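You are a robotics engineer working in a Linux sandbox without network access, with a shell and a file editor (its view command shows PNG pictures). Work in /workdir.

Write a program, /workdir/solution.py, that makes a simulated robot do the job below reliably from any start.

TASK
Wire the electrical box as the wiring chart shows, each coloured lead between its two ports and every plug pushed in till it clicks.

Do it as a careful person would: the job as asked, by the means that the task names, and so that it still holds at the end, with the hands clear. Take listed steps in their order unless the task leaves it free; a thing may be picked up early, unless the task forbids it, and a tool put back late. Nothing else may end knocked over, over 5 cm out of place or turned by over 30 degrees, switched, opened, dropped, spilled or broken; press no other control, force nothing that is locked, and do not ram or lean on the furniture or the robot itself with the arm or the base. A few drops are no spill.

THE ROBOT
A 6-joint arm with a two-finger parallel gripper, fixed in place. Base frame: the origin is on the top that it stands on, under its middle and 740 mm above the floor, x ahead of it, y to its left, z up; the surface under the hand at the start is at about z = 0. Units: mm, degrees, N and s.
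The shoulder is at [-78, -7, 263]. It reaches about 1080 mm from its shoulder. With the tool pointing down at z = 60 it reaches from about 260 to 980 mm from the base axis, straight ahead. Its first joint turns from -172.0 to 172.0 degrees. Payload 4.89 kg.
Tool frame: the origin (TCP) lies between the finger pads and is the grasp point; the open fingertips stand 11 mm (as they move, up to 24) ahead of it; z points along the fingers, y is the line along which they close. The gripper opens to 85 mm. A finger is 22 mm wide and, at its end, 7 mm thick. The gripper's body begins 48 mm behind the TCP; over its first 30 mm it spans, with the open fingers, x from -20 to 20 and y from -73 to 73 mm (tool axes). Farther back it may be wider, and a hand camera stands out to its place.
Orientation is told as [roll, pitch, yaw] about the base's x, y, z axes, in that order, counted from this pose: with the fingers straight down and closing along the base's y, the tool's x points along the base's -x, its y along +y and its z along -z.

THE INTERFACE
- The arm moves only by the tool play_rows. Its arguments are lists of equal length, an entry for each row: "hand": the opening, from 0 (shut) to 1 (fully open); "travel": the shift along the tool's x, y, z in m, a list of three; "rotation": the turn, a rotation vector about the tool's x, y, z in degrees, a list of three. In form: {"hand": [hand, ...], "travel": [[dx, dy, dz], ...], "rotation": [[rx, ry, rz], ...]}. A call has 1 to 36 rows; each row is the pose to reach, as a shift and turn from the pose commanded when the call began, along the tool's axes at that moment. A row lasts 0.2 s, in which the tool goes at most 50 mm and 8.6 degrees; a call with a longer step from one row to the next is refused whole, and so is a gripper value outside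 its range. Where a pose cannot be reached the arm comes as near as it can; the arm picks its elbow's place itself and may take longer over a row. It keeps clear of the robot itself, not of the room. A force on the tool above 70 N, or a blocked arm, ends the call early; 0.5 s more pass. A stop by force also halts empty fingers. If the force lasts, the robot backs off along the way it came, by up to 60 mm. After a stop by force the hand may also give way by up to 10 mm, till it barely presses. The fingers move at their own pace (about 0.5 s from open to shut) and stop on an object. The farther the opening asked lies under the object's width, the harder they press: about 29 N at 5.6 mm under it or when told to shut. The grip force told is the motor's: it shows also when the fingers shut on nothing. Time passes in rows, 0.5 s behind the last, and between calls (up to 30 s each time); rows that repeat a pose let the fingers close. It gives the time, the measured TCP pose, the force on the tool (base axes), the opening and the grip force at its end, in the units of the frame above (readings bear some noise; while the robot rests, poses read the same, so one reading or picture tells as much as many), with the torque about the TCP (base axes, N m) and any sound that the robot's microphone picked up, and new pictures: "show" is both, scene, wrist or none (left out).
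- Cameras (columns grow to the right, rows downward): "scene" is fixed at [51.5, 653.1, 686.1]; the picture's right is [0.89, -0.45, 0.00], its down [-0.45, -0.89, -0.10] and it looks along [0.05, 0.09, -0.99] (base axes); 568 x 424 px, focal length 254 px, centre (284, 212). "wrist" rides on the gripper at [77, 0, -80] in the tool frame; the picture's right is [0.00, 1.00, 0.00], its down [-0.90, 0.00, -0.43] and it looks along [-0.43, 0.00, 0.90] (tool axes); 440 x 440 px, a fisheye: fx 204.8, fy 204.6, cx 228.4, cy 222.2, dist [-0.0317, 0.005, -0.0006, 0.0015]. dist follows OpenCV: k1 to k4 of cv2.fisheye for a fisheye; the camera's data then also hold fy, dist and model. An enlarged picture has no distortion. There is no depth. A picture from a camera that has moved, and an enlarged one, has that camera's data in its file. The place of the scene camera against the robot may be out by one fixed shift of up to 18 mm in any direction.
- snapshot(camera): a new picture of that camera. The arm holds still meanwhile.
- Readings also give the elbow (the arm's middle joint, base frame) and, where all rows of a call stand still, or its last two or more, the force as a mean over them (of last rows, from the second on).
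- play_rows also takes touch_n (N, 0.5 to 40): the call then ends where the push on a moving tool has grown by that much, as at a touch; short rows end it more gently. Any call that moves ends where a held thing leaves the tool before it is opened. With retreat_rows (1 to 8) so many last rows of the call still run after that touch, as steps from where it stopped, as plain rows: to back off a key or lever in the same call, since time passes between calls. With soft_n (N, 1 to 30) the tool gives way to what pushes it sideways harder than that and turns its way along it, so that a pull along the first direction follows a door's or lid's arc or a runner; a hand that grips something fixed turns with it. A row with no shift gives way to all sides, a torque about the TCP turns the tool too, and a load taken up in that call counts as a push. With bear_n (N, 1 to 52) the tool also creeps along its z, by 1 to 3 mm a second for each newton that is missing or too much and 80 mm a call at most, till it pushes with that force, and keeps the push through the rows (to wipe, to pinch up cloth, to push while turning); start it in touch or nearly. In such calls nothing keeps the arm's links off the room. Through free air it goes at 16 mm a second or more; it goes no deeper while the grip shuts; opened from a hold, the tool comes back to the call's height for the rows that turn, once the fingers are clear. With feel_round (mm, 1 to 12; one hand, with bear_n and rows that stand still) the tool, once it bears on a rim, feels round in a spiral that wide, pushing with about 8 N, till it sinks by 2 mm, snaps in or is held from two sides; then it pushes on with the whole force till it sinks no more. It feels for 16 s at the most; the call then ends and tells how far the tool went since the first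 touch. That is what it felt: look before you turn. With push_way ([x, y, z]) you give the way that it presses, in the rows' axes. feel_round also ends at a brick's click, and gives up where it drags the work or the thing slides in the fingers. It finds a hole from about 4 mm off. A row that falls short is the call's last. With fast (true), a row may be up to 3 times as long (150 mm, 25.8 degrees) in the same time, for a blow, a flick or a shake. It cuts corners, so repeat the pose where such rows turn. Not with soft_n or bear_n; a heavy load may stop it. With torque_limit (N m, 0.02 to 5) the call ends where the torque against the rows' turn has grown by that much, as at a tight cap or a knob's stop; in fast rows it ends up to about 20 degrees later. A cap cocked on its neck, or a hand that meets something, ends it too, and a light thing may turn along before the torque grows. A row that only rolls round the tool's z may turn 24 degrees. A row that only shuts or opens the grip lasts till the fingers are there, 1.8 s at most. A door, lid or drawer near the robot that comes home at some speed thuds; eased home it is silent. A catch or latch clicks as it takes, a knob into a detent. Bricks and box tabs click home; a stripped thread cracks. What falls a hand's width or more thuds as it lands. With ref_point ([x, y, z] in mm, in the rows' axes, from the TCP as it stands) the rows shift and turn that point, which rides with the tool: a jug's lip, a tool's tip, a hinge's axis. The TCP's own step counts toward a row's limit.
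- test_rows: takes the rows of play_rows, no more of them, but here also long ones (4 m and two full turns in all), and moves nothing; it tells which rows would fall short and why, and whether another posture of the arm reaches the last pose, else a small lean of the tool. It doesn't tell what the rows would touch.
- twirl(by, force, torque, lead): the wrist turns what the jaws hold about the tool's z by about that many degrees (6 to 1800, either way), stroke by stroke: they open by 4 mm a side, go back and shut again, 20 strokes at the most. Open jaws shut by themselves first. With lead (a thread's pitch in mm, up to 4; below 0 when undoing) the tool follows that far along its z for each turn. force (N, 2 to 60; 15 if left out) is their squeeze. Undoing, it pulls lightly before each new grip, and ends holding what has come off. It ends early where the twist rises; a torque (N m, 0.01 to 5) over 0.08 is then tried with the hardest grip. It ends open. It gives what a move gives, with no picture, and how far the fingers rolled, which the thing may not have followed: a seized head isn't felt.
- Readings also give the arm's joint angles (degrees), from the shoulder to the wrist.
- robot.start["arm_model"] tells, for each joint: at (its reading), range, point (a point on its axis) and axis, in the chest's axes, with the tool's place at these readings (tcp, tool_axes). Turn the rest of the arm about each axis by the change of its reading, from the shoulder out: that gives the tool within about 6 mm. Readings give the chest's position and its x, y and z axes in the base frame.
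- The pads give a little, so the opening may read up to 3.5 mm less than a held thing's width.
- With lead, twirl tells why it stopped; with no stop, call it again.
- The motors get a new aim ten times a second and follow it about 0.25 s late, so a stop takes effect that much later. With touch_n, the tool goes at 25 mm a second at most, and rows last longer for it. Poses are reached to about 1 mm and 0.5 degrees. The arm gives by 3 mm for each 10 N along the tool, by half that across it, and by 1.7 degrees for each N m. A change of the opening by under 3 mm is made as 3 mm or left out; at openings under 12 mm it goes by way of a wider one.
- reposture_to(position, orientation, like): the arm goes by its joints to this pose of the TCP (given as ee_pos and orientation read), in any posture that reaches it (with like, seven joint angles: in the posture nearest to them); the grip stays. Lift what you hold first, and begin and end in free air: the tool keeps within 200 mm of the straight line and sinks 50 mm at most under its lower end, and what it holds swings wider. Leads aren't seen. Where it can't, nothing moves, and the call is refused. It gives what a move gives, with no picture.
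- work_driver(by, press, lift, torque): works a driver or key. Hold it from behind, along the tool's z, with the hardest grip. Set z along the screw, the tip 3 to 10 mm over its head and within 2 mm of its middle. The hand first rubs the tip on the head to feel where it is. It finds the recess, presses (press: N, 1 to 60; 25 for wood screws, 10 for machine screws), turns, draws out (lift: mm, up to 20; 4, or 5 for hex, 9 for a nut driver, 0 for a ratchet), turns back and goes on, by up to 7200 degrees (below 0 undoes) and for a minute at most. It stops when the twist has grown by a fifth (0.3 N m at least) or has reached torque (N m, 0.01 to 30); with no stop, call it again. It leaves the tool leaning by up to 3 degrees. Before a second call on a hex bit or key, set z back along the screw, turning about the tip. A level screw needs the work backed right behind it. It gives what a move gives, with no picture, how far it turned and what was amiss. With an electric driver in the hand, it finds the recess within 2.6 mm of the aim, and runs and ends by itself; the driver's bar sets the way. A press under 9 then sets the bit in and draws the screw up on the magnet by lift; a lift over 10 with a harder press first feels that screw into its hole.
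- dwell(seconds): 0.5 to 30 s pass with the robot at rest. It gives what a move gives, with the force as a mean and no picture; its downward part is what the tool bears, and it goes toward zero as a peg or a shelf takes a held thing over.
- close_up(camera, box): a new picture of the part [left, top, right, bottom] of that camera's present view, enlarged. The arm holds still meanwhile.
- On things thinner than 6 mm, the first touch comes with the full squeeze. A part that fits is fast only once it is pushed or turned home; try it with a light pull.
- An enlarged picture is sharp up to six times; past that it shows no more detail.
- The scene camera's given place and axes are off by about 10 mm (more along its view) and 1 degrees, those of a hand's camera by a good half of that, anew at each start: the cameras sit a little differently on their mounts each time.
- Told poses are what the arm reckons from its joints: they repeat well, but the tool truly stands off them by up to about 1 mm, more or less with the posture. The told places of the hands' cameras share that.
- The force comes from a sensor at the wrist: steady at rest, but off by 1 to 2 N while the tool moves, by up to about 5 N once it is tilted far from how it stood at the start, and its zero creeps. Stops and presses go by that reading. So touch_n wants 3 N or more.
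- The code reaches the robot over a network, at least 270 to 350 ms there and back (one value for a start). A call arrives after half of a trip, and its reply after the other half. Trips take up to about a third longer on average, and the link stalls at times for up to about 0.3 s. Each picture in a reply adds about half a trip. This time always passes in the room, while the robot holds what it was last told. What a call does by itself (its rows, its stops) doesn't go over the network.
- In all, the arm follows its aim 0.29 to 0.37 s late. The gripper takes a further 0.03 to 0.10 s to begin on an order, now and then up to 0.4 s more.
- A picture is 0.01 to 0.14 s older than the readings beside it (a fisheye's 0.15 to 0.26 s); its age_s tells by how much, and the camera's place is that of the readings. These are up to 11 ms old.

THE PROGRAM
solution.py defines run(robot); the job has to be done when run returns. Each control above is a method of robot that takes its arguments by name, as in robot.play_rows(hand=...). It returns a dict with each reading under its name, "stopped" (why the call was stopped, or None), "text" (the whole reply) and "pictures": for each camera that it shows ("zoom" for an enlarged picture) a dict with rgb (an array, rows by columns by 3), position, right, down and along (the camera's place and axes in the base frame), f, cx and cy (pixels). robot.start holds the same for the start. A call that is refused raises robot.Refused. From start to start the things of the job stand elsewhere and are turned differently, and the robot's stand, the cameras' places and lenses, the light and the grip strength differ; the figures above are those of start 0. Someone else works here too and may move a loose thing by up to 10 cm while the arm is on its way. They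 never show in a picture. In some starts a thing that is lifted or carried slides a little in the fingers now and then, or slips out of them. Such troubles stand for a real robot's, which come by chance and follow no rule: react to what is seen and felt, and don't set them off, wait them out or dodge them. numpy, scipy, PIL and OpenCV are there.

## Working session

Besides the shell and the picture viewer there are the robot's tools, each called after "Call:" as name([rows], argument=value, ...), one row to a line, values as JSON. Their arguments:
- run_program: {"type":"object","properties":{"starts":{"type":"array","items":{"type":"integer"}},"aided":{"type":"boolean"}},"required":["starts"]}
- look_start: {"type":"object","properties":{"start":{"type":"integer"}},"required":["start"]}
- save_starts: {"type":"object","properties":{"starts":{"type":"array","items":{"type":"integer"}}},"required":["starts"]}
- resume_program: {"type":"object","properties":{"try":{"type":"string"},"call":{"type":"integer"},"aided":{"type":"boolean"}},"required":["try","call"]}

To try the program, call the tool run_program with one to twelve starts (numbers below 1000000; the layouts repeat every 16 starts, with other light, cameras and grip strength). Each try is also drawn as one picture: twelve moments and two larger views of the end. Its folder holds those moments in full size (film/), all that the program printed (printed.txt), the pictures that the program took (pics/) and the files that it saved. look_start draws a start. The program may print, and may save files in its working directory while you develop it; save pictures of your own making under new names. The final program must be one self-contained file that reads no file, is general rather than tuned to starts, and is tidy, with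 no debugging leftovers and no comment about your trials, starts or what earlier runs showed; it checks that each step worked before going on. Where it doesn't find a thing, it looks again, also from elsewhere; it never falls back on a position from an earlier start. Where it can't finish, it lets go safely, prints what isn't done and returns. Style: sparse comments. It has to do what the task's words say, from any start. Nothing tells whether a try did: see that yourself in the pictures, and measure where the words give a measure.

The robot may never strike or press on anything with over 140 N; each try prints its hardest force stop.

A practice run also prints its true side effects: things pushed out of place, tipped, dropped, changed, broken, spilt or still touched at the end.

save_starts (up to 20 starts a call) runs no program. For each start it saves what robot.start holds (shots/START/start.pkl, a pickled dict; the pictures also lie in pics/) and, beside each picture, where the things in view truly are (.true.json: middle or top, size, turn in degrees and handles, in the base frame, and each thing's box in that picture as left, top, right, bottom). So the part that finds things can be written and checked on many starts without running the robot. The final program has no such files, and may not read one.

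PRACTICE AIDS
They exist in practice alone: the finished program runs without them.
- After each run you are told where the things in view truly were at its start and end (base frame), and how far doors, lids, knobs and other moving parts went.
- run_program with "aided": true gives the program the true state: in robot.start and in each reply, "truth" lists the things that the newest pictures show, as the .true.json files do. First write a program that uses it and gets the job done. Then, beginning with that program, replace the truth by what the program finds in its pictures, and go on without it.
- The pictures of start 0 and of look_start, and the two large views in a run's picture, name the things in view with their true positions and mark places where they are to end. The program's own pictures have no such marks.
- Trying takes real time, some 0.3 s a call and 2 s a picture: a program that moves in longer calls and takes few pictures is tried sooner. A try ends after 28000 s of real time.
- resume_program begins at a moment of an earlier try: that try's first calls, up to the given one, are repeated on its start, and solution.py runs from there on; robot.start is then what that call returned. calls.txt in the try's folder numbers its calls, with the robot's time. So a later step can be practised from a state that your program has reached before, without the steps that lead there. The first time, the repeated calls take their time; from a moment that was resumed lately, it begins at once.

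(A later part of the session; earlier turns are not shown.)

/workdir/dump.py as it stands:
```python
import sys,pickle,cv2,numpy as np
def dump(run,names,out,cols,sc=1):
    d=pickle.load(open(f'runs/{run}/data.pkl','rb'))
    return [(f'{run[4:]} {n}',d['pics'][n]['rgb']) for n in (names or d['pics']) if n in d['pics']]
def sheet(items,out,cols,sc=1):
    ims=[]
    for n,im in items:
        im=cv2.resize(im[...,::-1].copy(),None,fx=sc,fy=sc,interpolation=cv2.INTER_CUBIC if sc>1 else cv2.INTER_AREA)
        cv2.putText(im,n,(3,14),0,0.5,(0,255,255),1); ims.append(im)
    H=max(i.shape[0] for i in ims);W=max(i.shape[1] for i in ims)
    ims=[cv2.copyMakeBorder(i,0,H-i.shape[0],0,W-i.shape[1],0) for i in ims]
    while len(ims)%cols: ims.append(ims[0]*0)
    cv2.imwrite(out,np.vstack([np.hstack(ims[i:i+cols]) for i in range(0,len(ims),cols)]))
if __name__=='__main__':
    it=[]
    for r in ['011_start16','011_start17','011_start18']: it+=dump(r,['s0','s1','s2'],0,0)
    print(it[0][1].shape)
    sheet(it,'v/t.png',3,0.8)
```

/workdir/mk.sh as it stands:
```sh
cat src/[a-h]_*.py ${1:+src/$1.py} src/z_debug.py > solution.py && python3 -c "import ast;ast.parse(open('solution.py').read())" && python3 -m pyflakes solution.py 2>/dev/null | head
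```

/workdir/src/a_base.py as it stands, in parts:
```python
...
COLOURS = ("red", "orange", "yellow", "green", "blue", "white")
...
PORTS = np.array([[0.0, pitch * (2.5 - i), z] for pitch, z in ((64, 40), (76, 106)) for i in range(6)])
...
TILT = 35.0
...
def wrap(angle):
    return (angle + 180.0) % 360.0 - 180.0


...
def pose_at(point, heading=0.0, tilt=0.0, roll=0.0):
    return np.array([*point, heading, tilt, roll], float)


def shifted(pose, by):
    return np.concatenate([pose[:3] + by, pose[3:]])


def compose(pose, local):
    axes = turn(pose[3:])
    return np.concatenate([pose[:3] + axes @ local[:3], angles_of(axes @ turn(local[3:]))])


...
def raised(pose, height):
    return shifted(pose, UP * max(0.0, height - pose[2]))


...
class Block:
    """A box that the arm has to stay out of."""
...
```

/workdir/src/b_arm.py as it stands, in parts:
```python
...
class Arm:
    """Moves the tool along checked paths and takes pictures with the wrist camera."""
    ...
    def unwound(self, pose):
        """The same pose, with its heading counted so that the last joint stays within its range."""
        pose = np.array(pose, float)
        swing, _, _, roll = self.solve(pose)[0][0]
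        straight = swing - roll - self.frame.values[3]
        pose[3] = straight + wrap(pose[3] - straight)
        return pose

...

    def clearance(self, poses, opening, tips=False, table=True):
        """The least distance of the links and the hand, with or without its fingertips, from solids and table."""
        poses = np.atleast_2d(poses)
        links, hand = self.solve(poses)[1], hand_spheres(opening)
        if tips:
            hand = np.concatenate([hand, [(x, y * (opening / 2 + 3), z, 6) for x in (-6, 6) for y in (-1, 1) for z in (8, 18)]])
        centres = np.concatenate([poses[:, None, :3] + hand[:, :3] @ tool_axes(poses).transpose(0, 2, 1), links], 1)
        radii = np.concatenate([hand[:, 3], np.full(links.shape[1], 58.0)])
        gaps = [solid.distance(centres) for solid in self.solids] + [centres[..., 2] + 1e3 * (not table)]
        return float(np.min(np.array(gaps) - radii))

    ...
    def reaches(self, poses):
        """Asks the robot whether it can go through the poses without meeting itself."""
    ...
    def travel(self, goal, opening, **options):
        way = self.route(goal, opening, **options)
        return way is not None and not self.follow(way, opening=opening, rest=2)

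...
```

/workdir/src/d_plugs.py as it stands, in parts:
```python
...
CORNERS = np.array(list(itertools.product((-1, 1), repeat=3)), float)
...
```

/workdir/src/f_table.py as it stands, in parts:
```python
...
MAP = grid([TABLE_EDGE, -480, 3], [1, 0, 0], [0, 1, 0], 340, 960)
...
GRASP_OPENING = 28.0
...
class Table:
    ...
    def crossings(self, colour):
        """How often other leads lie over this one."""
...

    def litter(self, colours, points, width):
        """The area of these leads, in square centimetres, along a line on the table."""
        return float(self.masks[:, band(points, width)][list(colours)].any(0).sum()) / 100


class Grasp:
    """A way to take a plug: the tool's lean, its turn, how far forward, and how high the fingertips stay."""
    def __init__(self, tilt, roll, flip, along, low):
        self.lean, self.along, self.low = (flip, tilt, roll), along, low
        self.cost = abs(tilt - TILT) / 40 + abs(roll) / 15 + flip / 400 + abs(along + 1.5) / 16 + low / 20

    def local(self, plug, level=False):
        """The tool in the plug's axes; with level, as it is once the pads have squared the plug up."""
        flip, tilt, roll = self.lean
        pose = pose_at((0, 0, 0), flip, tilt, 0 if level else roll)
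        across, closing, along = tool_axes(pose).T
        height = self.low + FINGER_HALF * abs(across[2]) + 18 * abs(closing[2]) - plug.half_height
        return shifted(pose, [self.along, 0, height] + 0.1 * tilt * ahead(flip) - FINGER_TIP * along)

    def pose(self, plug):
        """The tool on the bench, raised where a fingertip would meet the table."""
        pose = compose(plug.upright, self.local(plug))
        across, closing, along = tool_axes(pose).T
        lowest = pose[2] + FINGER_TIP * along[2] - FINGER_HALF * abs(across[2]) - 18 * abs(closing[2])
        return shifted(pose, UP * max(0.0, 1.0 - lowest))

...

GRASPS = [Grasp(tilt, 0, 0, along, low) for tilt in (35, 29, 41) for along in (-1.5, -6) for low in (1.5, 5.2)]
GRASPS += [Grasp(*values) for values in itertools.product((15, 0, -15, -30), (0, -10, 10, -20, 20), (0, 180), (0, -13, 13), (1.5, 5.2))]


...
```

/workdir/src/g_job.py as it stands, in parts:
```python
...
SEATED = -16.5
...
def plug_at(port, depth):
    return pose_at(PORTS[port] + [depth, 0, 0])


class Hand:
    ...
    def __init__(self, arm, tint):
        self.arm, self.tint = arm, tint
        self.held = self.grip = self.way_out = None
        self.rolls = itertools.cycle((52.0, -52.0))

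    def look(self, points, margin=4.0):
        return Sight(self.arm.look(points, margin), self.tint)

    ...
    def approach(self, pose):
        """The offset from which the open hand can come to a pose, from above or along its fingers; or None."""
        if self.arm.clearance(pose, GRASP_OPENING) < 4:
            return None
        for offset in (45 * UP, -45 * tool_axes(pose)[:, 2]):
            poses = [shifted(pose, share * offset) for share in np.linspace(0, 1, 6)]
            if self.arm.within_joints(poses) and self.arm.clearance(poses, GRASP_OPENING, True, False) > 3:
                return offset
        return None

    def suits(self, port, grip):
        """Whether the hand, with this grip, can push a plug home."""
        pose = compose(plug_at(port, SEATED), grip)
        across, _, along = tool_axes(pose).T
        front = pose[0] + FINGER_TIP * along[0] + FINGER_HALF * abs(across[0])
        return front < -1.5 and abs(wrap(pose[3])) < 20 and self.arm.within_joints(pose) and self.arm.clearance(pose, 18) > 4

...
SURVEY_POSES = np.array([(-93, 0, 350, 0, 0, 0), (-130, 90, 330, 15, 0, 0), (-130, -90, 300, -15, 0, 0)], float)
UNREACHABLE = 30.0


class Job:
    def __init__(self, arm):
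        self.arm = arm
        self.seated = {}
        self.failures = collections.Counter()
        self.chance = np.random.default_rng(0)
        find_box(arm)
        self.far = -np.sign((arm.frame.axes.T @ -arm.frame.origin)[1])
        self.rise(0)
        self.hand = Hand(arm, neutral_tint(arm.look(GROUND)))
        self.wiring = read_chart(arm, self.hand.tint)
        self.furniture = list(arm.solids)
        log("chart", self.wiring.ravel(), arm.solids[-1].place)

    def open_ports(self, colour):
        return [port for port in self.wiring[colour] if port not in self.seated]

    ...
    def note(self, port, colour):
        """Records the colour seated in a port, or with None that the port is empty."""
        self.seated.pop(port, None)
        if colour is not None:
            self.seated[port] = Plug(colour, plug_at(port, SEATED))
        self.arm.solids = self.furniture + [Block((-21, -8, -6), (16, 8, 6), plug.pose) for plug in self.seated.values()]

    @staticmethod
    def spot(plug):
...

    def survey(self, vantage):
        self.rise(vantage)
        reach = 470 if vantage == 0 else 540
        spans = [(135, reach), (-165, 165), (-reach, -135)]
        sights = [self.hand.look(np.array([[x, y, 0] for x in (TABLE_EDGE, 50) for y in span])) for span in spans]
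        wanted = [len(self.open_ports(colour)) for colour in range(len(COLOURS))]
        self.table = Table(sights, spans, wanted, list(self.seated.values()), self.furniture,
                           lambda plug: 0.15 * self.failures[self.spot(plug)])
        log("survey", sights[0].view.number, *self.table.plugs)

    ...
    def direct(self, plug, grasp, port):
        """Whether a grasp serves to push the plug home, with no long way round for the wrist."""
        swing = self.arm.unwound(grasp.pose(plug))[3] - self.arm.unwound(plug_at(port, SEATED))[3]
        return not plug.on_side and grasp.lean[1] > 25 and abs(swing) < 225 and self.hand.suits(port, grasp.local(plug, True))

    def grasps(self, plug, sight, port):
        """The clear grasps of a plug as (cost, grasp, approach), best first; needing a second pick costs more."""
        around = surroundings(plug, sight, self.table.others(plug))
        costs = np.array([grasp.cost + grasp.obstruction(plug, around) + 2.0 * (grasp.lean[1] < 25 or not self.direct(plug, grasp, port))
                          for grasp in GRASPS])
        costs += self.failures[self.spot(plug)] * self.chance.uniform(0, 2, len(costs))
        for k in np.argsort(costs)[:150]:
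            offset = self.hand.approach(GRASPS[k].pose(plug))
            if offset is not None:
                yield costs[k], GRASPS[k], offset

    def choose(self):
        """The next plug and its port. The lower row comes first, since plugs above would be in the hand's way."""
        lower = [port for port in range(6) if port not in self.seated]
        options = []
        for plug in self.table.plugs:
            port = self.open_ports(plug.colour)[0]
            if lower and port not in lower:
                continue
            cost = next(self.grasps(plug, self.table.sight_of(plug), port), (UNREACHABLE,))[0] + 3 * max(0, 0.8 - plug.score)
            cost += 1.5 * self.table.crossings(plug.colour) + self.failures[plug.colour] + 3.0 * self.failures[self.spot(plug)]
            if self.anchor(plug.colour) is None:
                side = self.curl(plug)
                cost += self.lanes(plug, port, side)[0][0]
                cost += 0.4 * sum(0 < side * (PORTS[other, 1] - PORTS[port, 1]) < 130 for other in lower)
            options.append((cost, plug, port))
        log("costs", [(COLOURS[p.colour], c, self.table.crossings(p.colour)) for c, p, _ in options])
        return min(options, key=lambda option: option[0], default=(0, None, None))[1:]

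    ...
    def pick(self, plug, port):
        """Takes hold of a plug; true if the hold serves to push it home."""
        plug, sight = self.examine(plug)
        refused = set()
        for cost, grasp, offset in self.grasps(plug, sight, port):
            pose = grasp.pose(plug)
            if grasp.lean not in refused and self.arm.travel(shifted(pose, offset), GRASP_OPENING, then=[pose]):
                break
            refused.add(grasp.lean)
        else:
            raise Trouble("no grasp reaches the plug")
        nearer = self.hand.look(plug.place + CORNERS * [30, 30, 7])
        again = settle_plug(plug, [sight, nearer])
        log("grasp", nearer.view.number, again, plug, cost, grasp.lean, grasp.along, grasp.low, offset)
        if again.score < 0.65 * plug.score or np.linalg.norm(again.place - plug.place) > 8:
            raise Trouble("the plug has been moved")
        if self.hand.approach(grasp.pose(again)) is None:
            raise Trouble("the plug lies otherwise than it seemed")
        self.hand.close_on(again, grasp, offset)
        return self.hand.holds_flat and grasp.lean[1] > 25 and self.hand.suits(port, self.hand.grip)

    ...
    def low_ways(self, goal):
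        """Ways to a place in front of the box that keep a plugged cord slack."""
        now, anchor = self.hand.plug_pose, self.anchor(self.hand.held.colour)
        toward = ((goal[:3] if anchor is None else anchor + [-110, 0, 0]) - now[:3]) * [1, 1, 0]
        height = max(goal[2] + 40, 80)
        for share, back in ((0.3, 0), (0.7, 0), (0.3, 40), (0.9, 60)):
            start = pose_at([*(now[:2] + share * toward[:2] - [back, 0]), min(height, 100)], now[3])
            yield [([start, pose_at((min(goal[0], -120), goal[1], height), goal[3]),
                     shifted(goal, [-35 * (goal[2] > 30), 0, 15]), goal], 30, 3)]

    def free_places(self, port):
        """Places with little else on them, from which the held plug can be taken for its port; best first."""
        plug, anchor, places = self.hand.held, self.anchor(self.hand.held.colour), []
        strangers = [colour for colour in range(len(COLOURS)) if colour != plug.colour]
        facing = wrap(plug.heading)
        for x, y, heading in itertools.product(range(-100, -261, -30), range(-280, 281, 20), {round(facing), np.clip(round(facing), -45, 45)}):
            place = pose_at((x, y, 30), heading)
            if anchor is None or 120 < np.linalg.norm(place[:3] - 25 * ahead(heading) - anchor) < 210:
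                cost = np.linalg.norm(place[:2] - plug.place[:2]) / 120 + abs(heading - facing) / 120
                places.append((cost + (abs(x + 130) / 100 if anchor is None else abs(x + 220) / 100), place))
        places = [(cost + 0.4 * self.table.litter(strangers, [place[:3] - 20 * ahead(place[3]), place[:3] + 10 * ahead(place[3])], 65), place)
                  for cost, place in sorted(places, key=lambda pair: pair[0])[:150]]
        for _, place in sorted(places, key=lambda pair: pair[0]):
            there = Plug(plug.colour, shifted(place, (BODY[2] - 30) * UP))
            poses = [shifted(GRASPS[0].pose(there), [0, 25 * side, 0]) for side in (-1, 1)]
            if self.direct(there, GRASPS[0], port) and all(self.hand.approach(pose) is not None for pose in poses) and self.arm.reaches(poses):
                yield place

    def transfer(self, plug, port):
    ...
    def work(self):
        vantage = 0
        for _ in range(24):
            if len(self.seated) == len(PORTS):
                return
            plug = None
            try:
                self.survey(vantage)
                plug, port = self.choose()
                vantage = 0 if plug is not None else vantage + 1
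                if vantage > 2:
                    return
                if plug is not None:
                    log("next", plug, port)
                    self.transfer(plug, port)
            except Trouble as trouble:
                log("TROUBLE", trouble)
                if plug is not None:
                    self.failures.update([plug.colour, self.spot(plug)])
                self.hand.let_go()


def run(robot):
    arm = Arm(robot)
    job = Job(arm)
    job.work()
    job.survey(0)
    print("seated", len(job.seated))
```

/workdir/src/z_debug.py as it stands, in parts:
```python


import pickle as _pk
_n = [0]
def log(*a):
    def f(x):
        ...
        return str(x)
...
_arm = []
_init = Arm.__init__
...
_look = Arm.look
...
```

View /workdir/v/t.png

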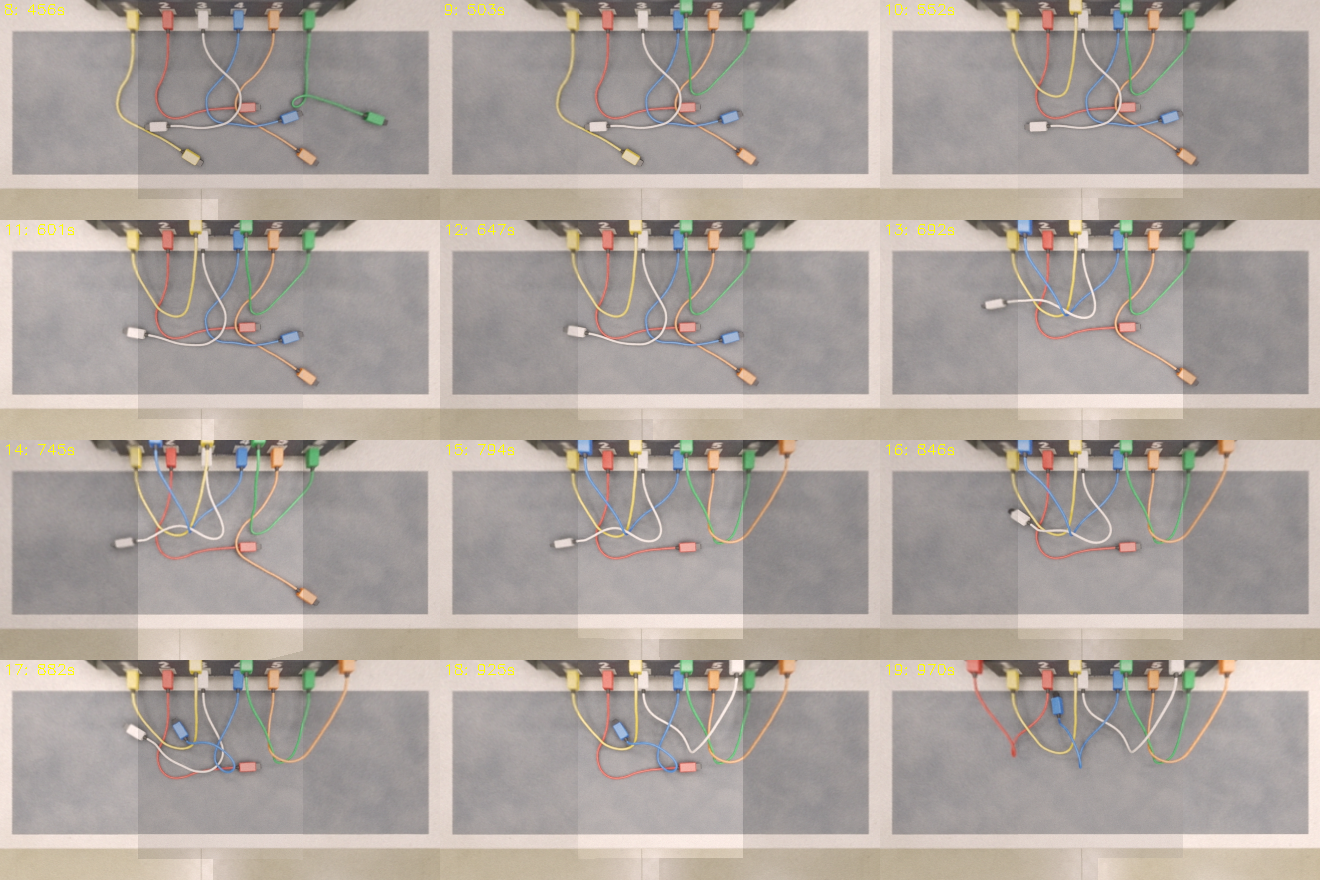

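```bash
cd /workdir && python3 - <<'EOF'
import re
def sub(path, old, new):
    s=open(path).read()
    assert s.count(old)==1, (path, old, s.count(old))
    open(path,'w').write(s.replace(old,new))
# arm: extra solids
sub('src/b_arm.py','def clearance(self, poses, opening, tips=False, table=True):','def clearance(self, poses, opening, tips=False, table=True, also=()):')
sub('src/b_arm.py','for solid in self.solids] + [centres','for solid in [*self.solids, *also]] + [centres')
# grasps
sub('src/f_table.py','''        self.cost = abs(tilt - TILT) / 40 + abs(roll) / 15 + flip / 400 + abs(along + 1.5) / 16 + low / 20
''','''        self.back = -tilt if flip else tilt
        self.cost = abs(self.back - TILT) / 40 + abs(roll) / 15 + flip / 250 + abs(along + 1.5) / 16 + low / 20
''')
sub('src/f_table.py','''GRASPS = [Grasp(tilt, 0, 0, along, low) for tilt in (35, 29, 41) for along in (-1.5, -6) for low in (1.5, 5.2)]
GRASPS += [Grasp(*values) for values in itertools.product((15, 0, -15, -30), (0, -10, 10, -20, 20), (0, 180), (0, -13, 13), (1.5, 5.2))]
''','''PLUGGING_GRASPS = [Grasp(sign * back, 0, flip, along, low) for sign, flip in ((1, 0), (-1, 180))
                   for back in (35, 29, 41, 55) for along in (-1.5, -6) for low in (1.5, 5.2)]
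GRASPS = PLUGGING_GRASPS + [Grasp(*values) for values in itertools.product(
    (15, 0, -15), (0, -10, 10, -20, 20), (0, 180), (0, -13, 13), (1.5, 5.2))]
GRASPS += [Grasp(-sign * 30, 0, flip, along, low) for sign, flip in ((1, 0), (-1, 180)) for along in (0, 13) for low in (1.5, 5.2)]
''')
sub('src/f_table.py','''    def litter(self''','''    def meet(self, colour, other):
        """Whether two leads touch or cross on the open mat."""
        grown = cv2.dilate(self.masks[other].astype(np.uint8), np.ones((9, 9))) > 0
        return np.sum(grown & self.masks[colour] & (MAP[..., 0] < -110)) > 6

    def litter(self''')
g='src/g_job.py'
sub(g,'''        self.held = self.grip = self.way_out = None
''','''        self.held = self.grip = self.way_out = None
        self.cords = []
''')
sub(g,'''self.arm.clearance(poses, GRASP_OPENING, True, False) > 3:''','''self.arm.clearance(poses, GRASP_OPENING, True, False, self.cords) > 3:''')
sub(g,'''        return front < -1.5 and abs(wrap(pose[3])) < 20 and self.arm''','''        return front < -1.5 and along[0] > 0.35 and self.arm''')
sub(g,'''        self.seated = {}
''','''        self.seated = {}
        self.laid = []
''')
sub(g,'''        self.arm.solids = self.furniture + [Block((-21, -8, -6), (16, 8, 6), plug.pose) for plug in self.seated.values()]
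''','''        self.arm.solids = self.furniture + [Block((-21, -8, -6), (16, 8, 6), plug.pose) for plug in self.seated.values()]
        self.hand.cords = [Block((-75, -10, -25), (-16, 10, 4), plug.pose) for port, plug in self.seated.items() if port > 5]
''')
sub(g,'''        swing = self.arm.unwound(grasp.pose(plug))[3] - self.arm.unwound(plug_at(port, SEATED))[3]
        return not plug.on_side and grasp.lean[1] > 25 and abs(swing) < 225 and self.hand.suits(port, grasp.local(plug, True))
''','''        if plug.on_side or grasp not in PLUGGING_GRASPS:
            return False
        grip = grasp.local(plug, True)
        swing = self.arm.unwound(grasp.pose(plug))[3] - self.arm.unwound(compose(plug_at(port, SEATED), grip))[3]
        return abs(swing) < 200 and self.hand.suits(port, grip)
''')
sub(g,'''2.0 * (grasp.lean[1] < 25 or not self.direct(plug, grasp, port))
''','''2.0 * (not self.direct(plug, grasp, port)) + BIAS(grasp, port)
''')
sub(g,'''            cost += 1.5 * self.table.crossings(plug.colour) + self''','''            cost += self.burden(plug.colour) + self''')
sub(g,'''    def choose(self):''','''    def burden(self, colour):
        """What it costs that other leads lie over this one, as seen and by the order in which they were laid."""
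        later = self.laid[self.laid.index(colour) + 1:] if colour in self.laid else self.laid
        over = [other for other in later if self.open_ports(other) and self.table.meet(colour, other)]
        return 0.7 * min(self.table.crossings(colour), 3) + 2.5 * len(over)

    def choose(self):''')
sub(g,'''[(COLOURS[p.colour], c, self.table.crossings(p.colour)) for''','''[(COLOURS[p.colour], c, self.burden(p.colour)) for''')
sub(g,'''        return self.hand.holds_flat and grasp.lean[1] > 25 and self''','''        self.laid = [colour for colour in self.laid if colour != plug.colour] + [plug.colour]
        return self.hand.holds_flat and grasp in PLUGGING_GRASPS and self''')
sub(g,'''            if self.direct(there, GRASPS[0], port) and all(self.hand.approach(pose) is not None for pose in poses) and self.arm.reaches(poses):
                yield place
''','''XX''')
sub(g,'''            poses = [shifted(GRASPS[0].pose(there), [0, 25 * side, 0]) for side in (-1, 1)]
XX''','''            grasp = next((grasp for grasp in PLUGGING_GRASPS[::4] if self.direct(there, grasp, port)), None)
            poses = [shifted(grasp.pose(there), [0, 25 * side, 0]) for side in (-1, 1) if grasp]
            if poses and all(self.hand.approach(pose) is not None for pose in poses) and self.arm.reaches(poses):
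                yield place
''')
sub(g,'''        for share, back in ((0.3, 0), (0.7, 0), (0.3, 40), (0.9, 60)):
            start = pose_at([*(now[:2] + share * toward[:2] - [back, 0]), min(height, 100)], now[3])
            yield [([start, pose_at(''','''        out = [raised(now, 115)] if self.hand.cords and now[0] > -165 else []
        for share, back in ((0.3, 0), (0.7, 0), (0.3, 40), (0.9, 60)):
            start = pose_at([*(now[:2] + share * toward[:2] - [back, 0]), 115 if out else min(height, 100)], now[3])
            yield [([*out, start, pose_at(''')
sub(g,'''    def survey(self, vantage):''','''    def inspect(self):
        if self.seated and any(self.arm.travel(pose, GRASP_OPENING) for pose in INSPECTION_POSES):
            for side in (1, -1):
                ports = np.flatnonzero(side * PORTS[:, 1] > 0)
                sight = self.hand.look(PORTS[ports, None] + [-15, 0, 0] + CORNERS * [32, 16, 10])
                log("inspect", sight.view.number, *sorted(self.seated))

    def survey(self, vantage):''')
sub(g,'''UNREACHABLE = 30.0
''','''INSPECTION_POSES = np.array([(-170, 0, 190, 0, 35, 0), (-190, 40, 220, 10, 35, 0), (-190, -40, 220, -10, 35, 0)], float)
UNREACHABLE = 30.0
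BIAS = lambda grasp, port: 0
''')
sub(g,'''                self.survey(vantage)
''','''                self.inspect()
                self.survey(vantage)
''')
sub(g,'''    job.survey(0)
''','''    job.inspect()
    job.survey(0)
''')
open('src/z_debug.py','a').write('''
_play = Arm._play
def _told(self, rows, **k):
    s = _play(self, rows, **k)
    if s and "touch_n" not in k: log("STOP", s[:60], rows[-1], self.pose, self.force)
    return s
Arm._play = _told
''')
open('src/x_under.py','w').write('''
BIAS = lambda grasp, port: -1.2 * (grasp.lean[0] > 0 and grasp in PLUGGING_GRASPS and port > 5)
''')
EOF
sh mk.sh x_under && cat > rep.sh <<'EOF'
for r in runs/$1*; do echo "== $r: $(grep -c SEATED $r/log.txt) seated, $(grep -c STAGED $r/log.txt) staged, $(grep -c ' push' $r/log.txt) pushes, $(tail -1 $r/log.txt | cut -d' ' -f1) $(tail -1 $r/printed.txt)"; grep -E "TROUBLE|STOP|TUG|GONE|PROUD" $r/log.txt | cut -c1-70 | sed 's/TROUBLE //' | head -${2:-8} | tr '\n' ';'; echo; done
EOF
```

```text
(no output)
```

Call:
run_program(starts=[16,22,19,23])

```text
start 16: the program ran to its end; ended at 849 s after 522 calls; force stops 0; side effects: none; picture: runs/022_start16/film.png
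truly, at the start (base frame, mm): green lead middle [96.0, 807.0, 3.0]; green plug middle [192.0, 818.0, 7.0], turned -82.0 degrees; green plug middle [199.0, 766.0, 7.0], turned -82.0 degrees; red lead middle [-41.0, 712.0, 3.0]; red plug middle [39.0, 783.0, 7.0], turned -62.0 degrees; red plug middle [63.0, 737.0, 7.0], turned -62.0 degrees; orange lead middle [72.0, 682.0, 3.0]; orange plug middle [174.0, 715.0, 7.0], turned -86.0 degrees; orange plug middle [178.0, 663.0, 7.0], turned -86.0 degrees; yellow lead middle [83.0, 548.0, 3.0]; yellow plug middle [189.0, 553.0, 7.0], turned -102.0 degrees; yellow plug middle [179.0, 502.0, 7.0], turned -102.0 degrees; blue lead middle [32.0, 446.0, 3.0]; blue plug middle [139.0, 457.0, 7.0], turned -98.0 degrees; blue plug middle [131.0, 406.0, 7.0], turned -98.0 degrees; white lead middle [-32.0, 356.0, 3.0]
truly, at the end (base frame, mm): green lead middle [121.0, 523.0, 45.0]; green plug middle [209.0, 562.0, 106.0], turned -90.0 degrees; green plug middle [209.0, 440.0, 40.0], turned -90.0 degrees; red lead middle [113.0, 752.0, 50.0]; red plug middle [209.0, 790.0, 106.0], turned -90.0 degrees; red plug middle [209.0, 696.0, 40.0], turned -90.0 degrees; orange lead middle [120.0, 445.0, 53.0]; orange plug middle [209.0, 410.0, 106.0], turned -91.0 degrees; orange plug middle [209.0, 504.0, 40.0], turned -90.0 degrees; yellow lead middle [117.0, 698.0, 83.0]; yellow plug middle [209.0, 638.0, 106.0], turned 90.0 degrees; yellow plug middle [209.0, 760.0, 40.0], turned -90.0 degrees; blue lead middle [117.0, 648.0, 49.0]; blue plug middle [209.0, 714.0, 106.0], turned -90.0 degrees; blue plug middle [209.0, 568.0, 40.0], turned -90.0 degrees; white lead middle [129.0, 547.0, 46.0]
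seated 12

start 22: the program ran to its end; ended at 887 s after 535 calls; force stops 0; side effects: none; picture: runs/022_start22/film.png
truly, at the start (base frame, mm): green lead middle [309.0, 60.0, 3.0]; green plug middle [318.0, 167.0, 7.0], turned -19.0 degrees; green plug middle [367.0, 150.0, 7.0], turned -19.0 degrees; red lead middle [494.0, -37.0, 3.0]; red plug middle [425.0, 46.0, 7.0], turned 26.0 degrees; red plug middle [472.0, 68.0, 7.0], turned 26.0 degrees; orange lead middle [582.0, 17.0, 3.0]; orange plug middle [592.0, 123.0, 7.0], turned -19.0 degrees; orange plug middle [641.0, 106.0, 7.0], turned -19.0 degrees; yellow lead middle [741.0, -22.0, 3.0]; yellow plug middle [704.0, 78.0, 7.0], turned 6.0 degrees; yellow plug middle [755.0, 84.0, 7.0], turned 6.0 degrees; blue lead middle [889.0, -39.0, 3.0]; blue plug middle [825.0, 47.0, 7.0], turned 23.0 degrees; blue plug middle [873.0, 67.0, 7.0], turned 23.0 degrees; white lead middle [888.0, 58.0, 4.0]
truly, at the end (base frame, mm): green lead middle [753.0, 65.0, 60.0]; green plug middle [688.0, 159.0, 106.0], turned 0.0 degrees; green plug middle [810.0, 159.0, 40.0], turned 0.0 degrees; red lead middle [509.0, 70.0, 53.0]; red plug middle [554.0, 159.0, 40.0], turned -1.0 degrees; red plug middle [460.0, 159.0, 106.0], turned 2.0 degrees; orange lead middle [780.0, 61.0, 66.0]; orange plug middle [746.0, 159.0, 40.0], turned 0.0 degrees; orange plug middle [840.0, 159.0, 106.0], turned 0.0 degrees; yellow lead middle [551.0, 61.0, 62.0]; yellow plug middle [490.0, 159.0, 40.0], turned 0.0 degrees; yellow plug middle [612.0, 159.0, 107.0], turned 0.0 degrees; blue lead middle [597.0, 78.0, 45.0]; blue plug middle [682.0, 159.0, 40.0], turned 0.0 degrees; blue plug middle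 [536.0, 159.0, 106.0], turned 1.0 degrees; white lead middle [698.0, 75.0, 54.0]
seated 12

start 19: the program ran to its end; ended at 1182 s after 880 calls; force stops 0; side effects: none; picture: runs/022_start19/film.png
truly, at the start (base frame, mm): green lead middle [913.0, -106.0, 3.0]; green plug middle [872.0, -206.0, 7.0], turned 144.0 degrees; green plug middle [830.0, -175.0, 7.0], turned 144.0 degrees; red lead middle [831.0, 21.0, 3.0]; red plug middle [811.0, -84.0, 7.0], turned 155.0 degrees; red plug middle [764.0, -62.0, 7.0], turned 155.0 degrees; orange lead middle [716.0, -39.0, 3.0]; orange plug middle [738.0, -144.0, 7.0], turned 178.0 degrees; orange plug middle [686.0, -142.0, 7.0], turned 178.0 degrees; yellow lead middle [565.0, -8.0, 3.0]; yellow plug middle [587.0, -113.0, 7.0], turned 178.0 degrees; yellow plug middle [535.0, -111.0, 7.0], turned 178.0 degrees; blue lead middle [310.0, -76.0, 3.0]; blue plug middle [392.0, -146.0, 7.0], turned -145.0 degrees; blue plug middle [349.0, -176.0, 7.0], turned -145.0 degrees; white lead middle [188.0, -131.0, 3.0]
truly, at the end (base frame, mm): green lead middle [516.0, -127.0, 43.0]; green plug middle [440.0, -209.0, 40.0], turned 180.0 degrees; green plug middle [562.0, -209.0, 106.0], turned -180.0 degrees; red lead middle [752.0, -114.0, 48.0]; red plug middle [790.0, -209.0, 106.0], turned -180.0 degrees; red plug middle [696.0, -209.0, 40.0], turned 180.0 degrees; orange lead middle [498.0, -96.0, 14.0]; orange plug middle [615.0, -121.0, 8.0], turned -106.0 degrees; orange plug middle [504.0, -209.0, 40.0], turned -180.0 degrees; yellow lead middle [686.0, -126.0, 48.0]; yellow plug middle [638.0, -209.0, 106.0], turned 180.0 degrees; yellow plug middle [760.0, -209.0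, 40.0], turned -180.0 degrees; blue lead middle [736.0, -128.0, 33.0]; blue plug middle [832.0, -44.0, 7.0], turned -63.0 degrees; blue plug middle [714.0, -209.0, 106.0], turned 0.0 degrees; white lead middle [549.0, -126.0, 49.0]
seated 11

start 23: the program ran to its end; ended at 683 s after 418 calls; force stops 0; side effects: none; picture: runs/022_start23/film.png
truly, at the start (base frame, mm): green lead middle [-71.0, 869.0, 3.0]; green plug middle [21.0, 925.0, 7.0], turned -73.0 degrees; green plug middle [36.0, 875.0, 7.0], turned -73.0 degrees; red lead middle [84.0, 722.0, 11.0]; red plug middle [188.0, 712.0, 7.0], turned -108.0 degrees; red plug middle [172.0, 663.0, 7.0], turned -108.0 degrees; orange lead middle [0.0, 746.0, 3.0]; orange plug middle [107.0, 749.0, 7.0], turned -103.0 degrees; orange plug middle [95.0, 698.0, 7.0], turned -103.0 degrees; yellow lead middle [50.0, 474.0, 3.0]; yellow plug middle [128.0, 547.0, 7.0], turned -61.0 degrees; yellow plug middle [154.0, 501.0, 7.0], turned -61.0 degrees; blue lead middle [-52.0, 400.0, 3.0]; blue plug middle [26.0, 473.0, 7.0], turned -61.0 degrees; blue plug middle [52.0, 428.0, 7.0], turned -61.0 degrees; white lead middle [-4.0, 322.0, 3.0]
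truly, at the end (base frame, mm): green lead middle [115.0, 508.0, 48.0]; green plug middle [209.0, 562.0, 106.0], turned -90.0 degrees; green plug middle [209.0, 440.0, 40.0], turned -90.0 degrees; red lead middle [109.0, 739.0, 66.0]; red plug middle [209.0, 790.0, 106.0], turned -90.0 degrees; red plug middle [209.0, 696.0, 40.0], turned -90.0 degrees; orange lead middle [121.0, 444.0, 50.0]; orange plug middle [209.0, 410.0, 106.0], turned -90.0 degrees; orange plug middle [209.0, 504.0, 40.0], turned -90.0 degrees; yellow lead middle [123.0, 697.0, 54.0]; yellow plug middle [209.0, 638.0, 106.0], turned -90.0 degrees; yellow plug middle [209.0, 760.0, 40.0], turned -90.0 degrees; blue lead middle [117.0, 648.0, 50.0]; blue plug middle [209.0, 714.0, 106.0], turned -90.0 degrees; blue plug middle [209.0, 568.0, 40.0], turned -90.0 degrees; white lead middle [124.0, 551.0, 51.0]
seated 12
```

```bash
cd /workdir && sh rep.sh 022 14; grep -E "grasp|STAGED|SEATED|TROUBLE| push" runs/022_start19/log.txt | sed -E 's/<[a-z]+ \[[^>]*> (<[^>]*>)/\1/' | cut -c1-130; python3 sv.py 022_start19 "range(4,25)" 0.5
```

```text
== runs/022_start16: 12 seated, 0 staged, 18 pushes, 847s seated 12
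619s the fingers did not close on the plug;719s the plug did not go in;
== runs/022_start19: 11 seated, 5 staged, 11 pushes, 1180s seated 11
182s there is no way to carry the plug;218s stopped in row 5: the force on the tool changed by as muc;450s there is no way to carry the plug;495s there is no way to carry the plug;594s there is no way to carry the plug;638s there is no way to carry the plug;680s there is no way to carry the plug;1167s the plug lies otherwise than it seemed;
== runs/022_start22: 12 seated, 2 staged, 17 pushes, 885s seated 12

== runs/022_start23: 12 seated, 0 staged, 12 pushes, 681s seated 12

52s grasp 15 <green [-17.4 275.7 7.0 -36.5 -0.24 0.04] 0.46> 1.54 (0 35 0) -1.50 5.2 [0.00 0.00 45.0]
87s push -19.9 [1.80 0.10 1.10] 
93s SEATED 5
112s grasp 23 <orange [-82.0 86.8 7.2 -2.1 1.38 0.29] 0.50> 0.08 (0 35 0) -1.50 1.50 [0.00 0.00 45.0]
147s push -18.5 [1.10 -0.30 0.70] 
153s SEATED 4
176s grasp 31 <white [13.6 -417.2 6.9 12.1 0.67 0.70] 0.41> 3.4 (0 -15 0) 0 1.50 [0.00 0.00 45.0]
182s TROUBLE there is no way to carry the plug
213s grasp 38 <red [-160.9 186.2 7.3 -26.8 1.47 0.26] 0.45> 0.07 (0 35 0) -1.50 1.50 [0.00 0.00 45.0]
218s TROUBLE stopped in row 5: the force on the tool changed by as much as was asked; the commanded pose now lies on the row's lin
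240s grasp 45 <red [-160.6 186.0 7.2 -27.1 0.80 0.12] 0.46> 0.07 (0 35 0) -1.50 1.50 [0.00 0.00 45.0]
276s push -19.6 [-0.40 -0.20 0.50] 
283s SEATED 1
303s grasp 53 <blue [-47.6 -253.7 7.2 35.5 0.33 -0.18] 0.41> 3.6 (0 15 -10) 0 5.2 [0.00 0.00 45.0]
323s STAGED
342s grasp 60 <blue [-103.2 -151.4 15.8 -58.3 -6.7 35.4] 0.46> 0.92 (0 35 0) -1.50 5.2 [0.00 0.00 45.0]
360s STAGED
380s grasp 67 <blue [-127.9 -237.4 7.2 -63.5 0.41 0.68] 0.42> 0.27 (0 35 0) -1.50 1.50 [0.00 0.00 45.0]
417s push -19.5 [0.80 0.20 -0.20] 
424s SEATED 3
444s grasp 75 <white [2.8 -366.3 7.0 11.9 1.15 0.01] 0.39> 3.4 (0 -15 0) 0 1.50 [0.00 0.00 45.0]
450s TROUBLE there is no way to carry the plug
489s grasp 82 <white [13.7 -416.1 7.0 12.2 1.35 0.57] 0.40> 4.4 (0 -15 0) 0 1.50 [0.00 0.00 45.0]
495s TROUBLE there is no way to carry the plug
529s grasp 89 <yellow [-113.3 -64.7 7.4 -2.9 1.28 -0.21] 0.38> 3.7 (0 35 0) -1.50 5.2 [0.00 0.00 45.0]
562s push -20.4 [0.50 -1.20 -0.60] 
569s SEATED 0
588s grasp 97 <white [2.6 -365.0 6.9 11.7 0.87 -0.17] 0.38> 4.2 (0 -15 0) 0 1.50 [0.00 0.00 45.0]
594s TROUBLE there is no way to carry the plug
632s grasp 104 <white [13.8 -416.4 6.9 14.0 1.11 0.92] 0.40> 5.2 (0 -30 0) 0 1.50 [0.00 0.00 45.0]
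638s TROUBLE there is no way to carry the plug
674s grasp 111 <white [2.2 -364.6 6.9 11.6 0.90 -0.32] 0.38> 3.7 (0 -15 0) 0 5.2 [0.00 0.00 45.0]
680s TROUBLE there is no way to carry the plug
715s grasp 118 <white [1.81 -362.0 7.0 12.4 1.08 0.81] 0.37> 3.0 (0 0 0) 0 1.50 [0.00 0.00 45.0]
741s STAGED
759s grasp 125 <white [-137.6 -207.6 7.1 -46.8 0.72 -0.15] 0.49> 0.10 (0 35 0) -1.50 1.50 [0.00 0.00 45.0]
796s push -18.7 [-0.90 0.50 0.20] 
802s SEATED 2
824s grasp 133 <blue [-158.9 169.5 8.9 162.7 -0.02 88.9] 0.39> 4.7 (0 15 0) 13 5.2 [0.00 0.00 45.0]
844s STAGED
870s grasp 140 <blue [-242.6 -26.5 7.2 -156.3 -1.15 -0.92] 0.36> -0.39 (180 -35 0) -1.50 1.50 [0.00 0.00 45.0]
896s push -20.3 [-1.50 -0.10 0.20] 
903s SEATED 7
929s grasp 148 <red [-212.5 218.0 7.1 104.7 1.19 -3.7] 0.44> 0.73 (0 35 0) -1.50 5.2 [0.00 0.00 45.0]
949s push -20.2 [0.10 -0.00 0.60] 
956s SEATED 6
974s grasp 156 <yellow [-199.5 250.9 9.9 93.5 0.07 5.8] 0.46> 3.5 (0 15 0) 13 1.50 [0.00 0.00 45.0]
992s STAGED
1013s grasp 163 <yellow [-219.4 280.2 7.5 98.6 1.57 0.10] 0.47> 0.07 (0 35 0) -1.50 1.50 [0.00 0.00 45.0]
1036s push -19.7 [-0.30 -0.90 2.8] 
1043s SEATED 8
1064s grasp 171 <green [-261.0 -235.4 11.1 -118.3 -0.41 0.80] 0.40> -0.41 (180 -35 0) -1.50 1.50 [0.00 0.00 45.0]
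1088s push -20.4 [-1.40 -1.00 -1.20] 
1094s SEATED 9
1120s grasp 179 <white [-233.4 138.1 7.1 103.2 1.17 -0.17] 0.49> 0.09 (0 35 0) -1.50 1.50 [0.00 0.00 45.0]
1143s push -19.3 [-0.20 -0.20 -0.30] 
1150s SEATED 10
1167s grasp 187 <orange [-101.0 9.1 10.4 73.5 -4.9 7.0] 0.47> 5.6 (0 0 -20) -13 5.2 [0.00 0.00 45.0]
1167s TROUBLE the plug lies otherwise than it seemed
```

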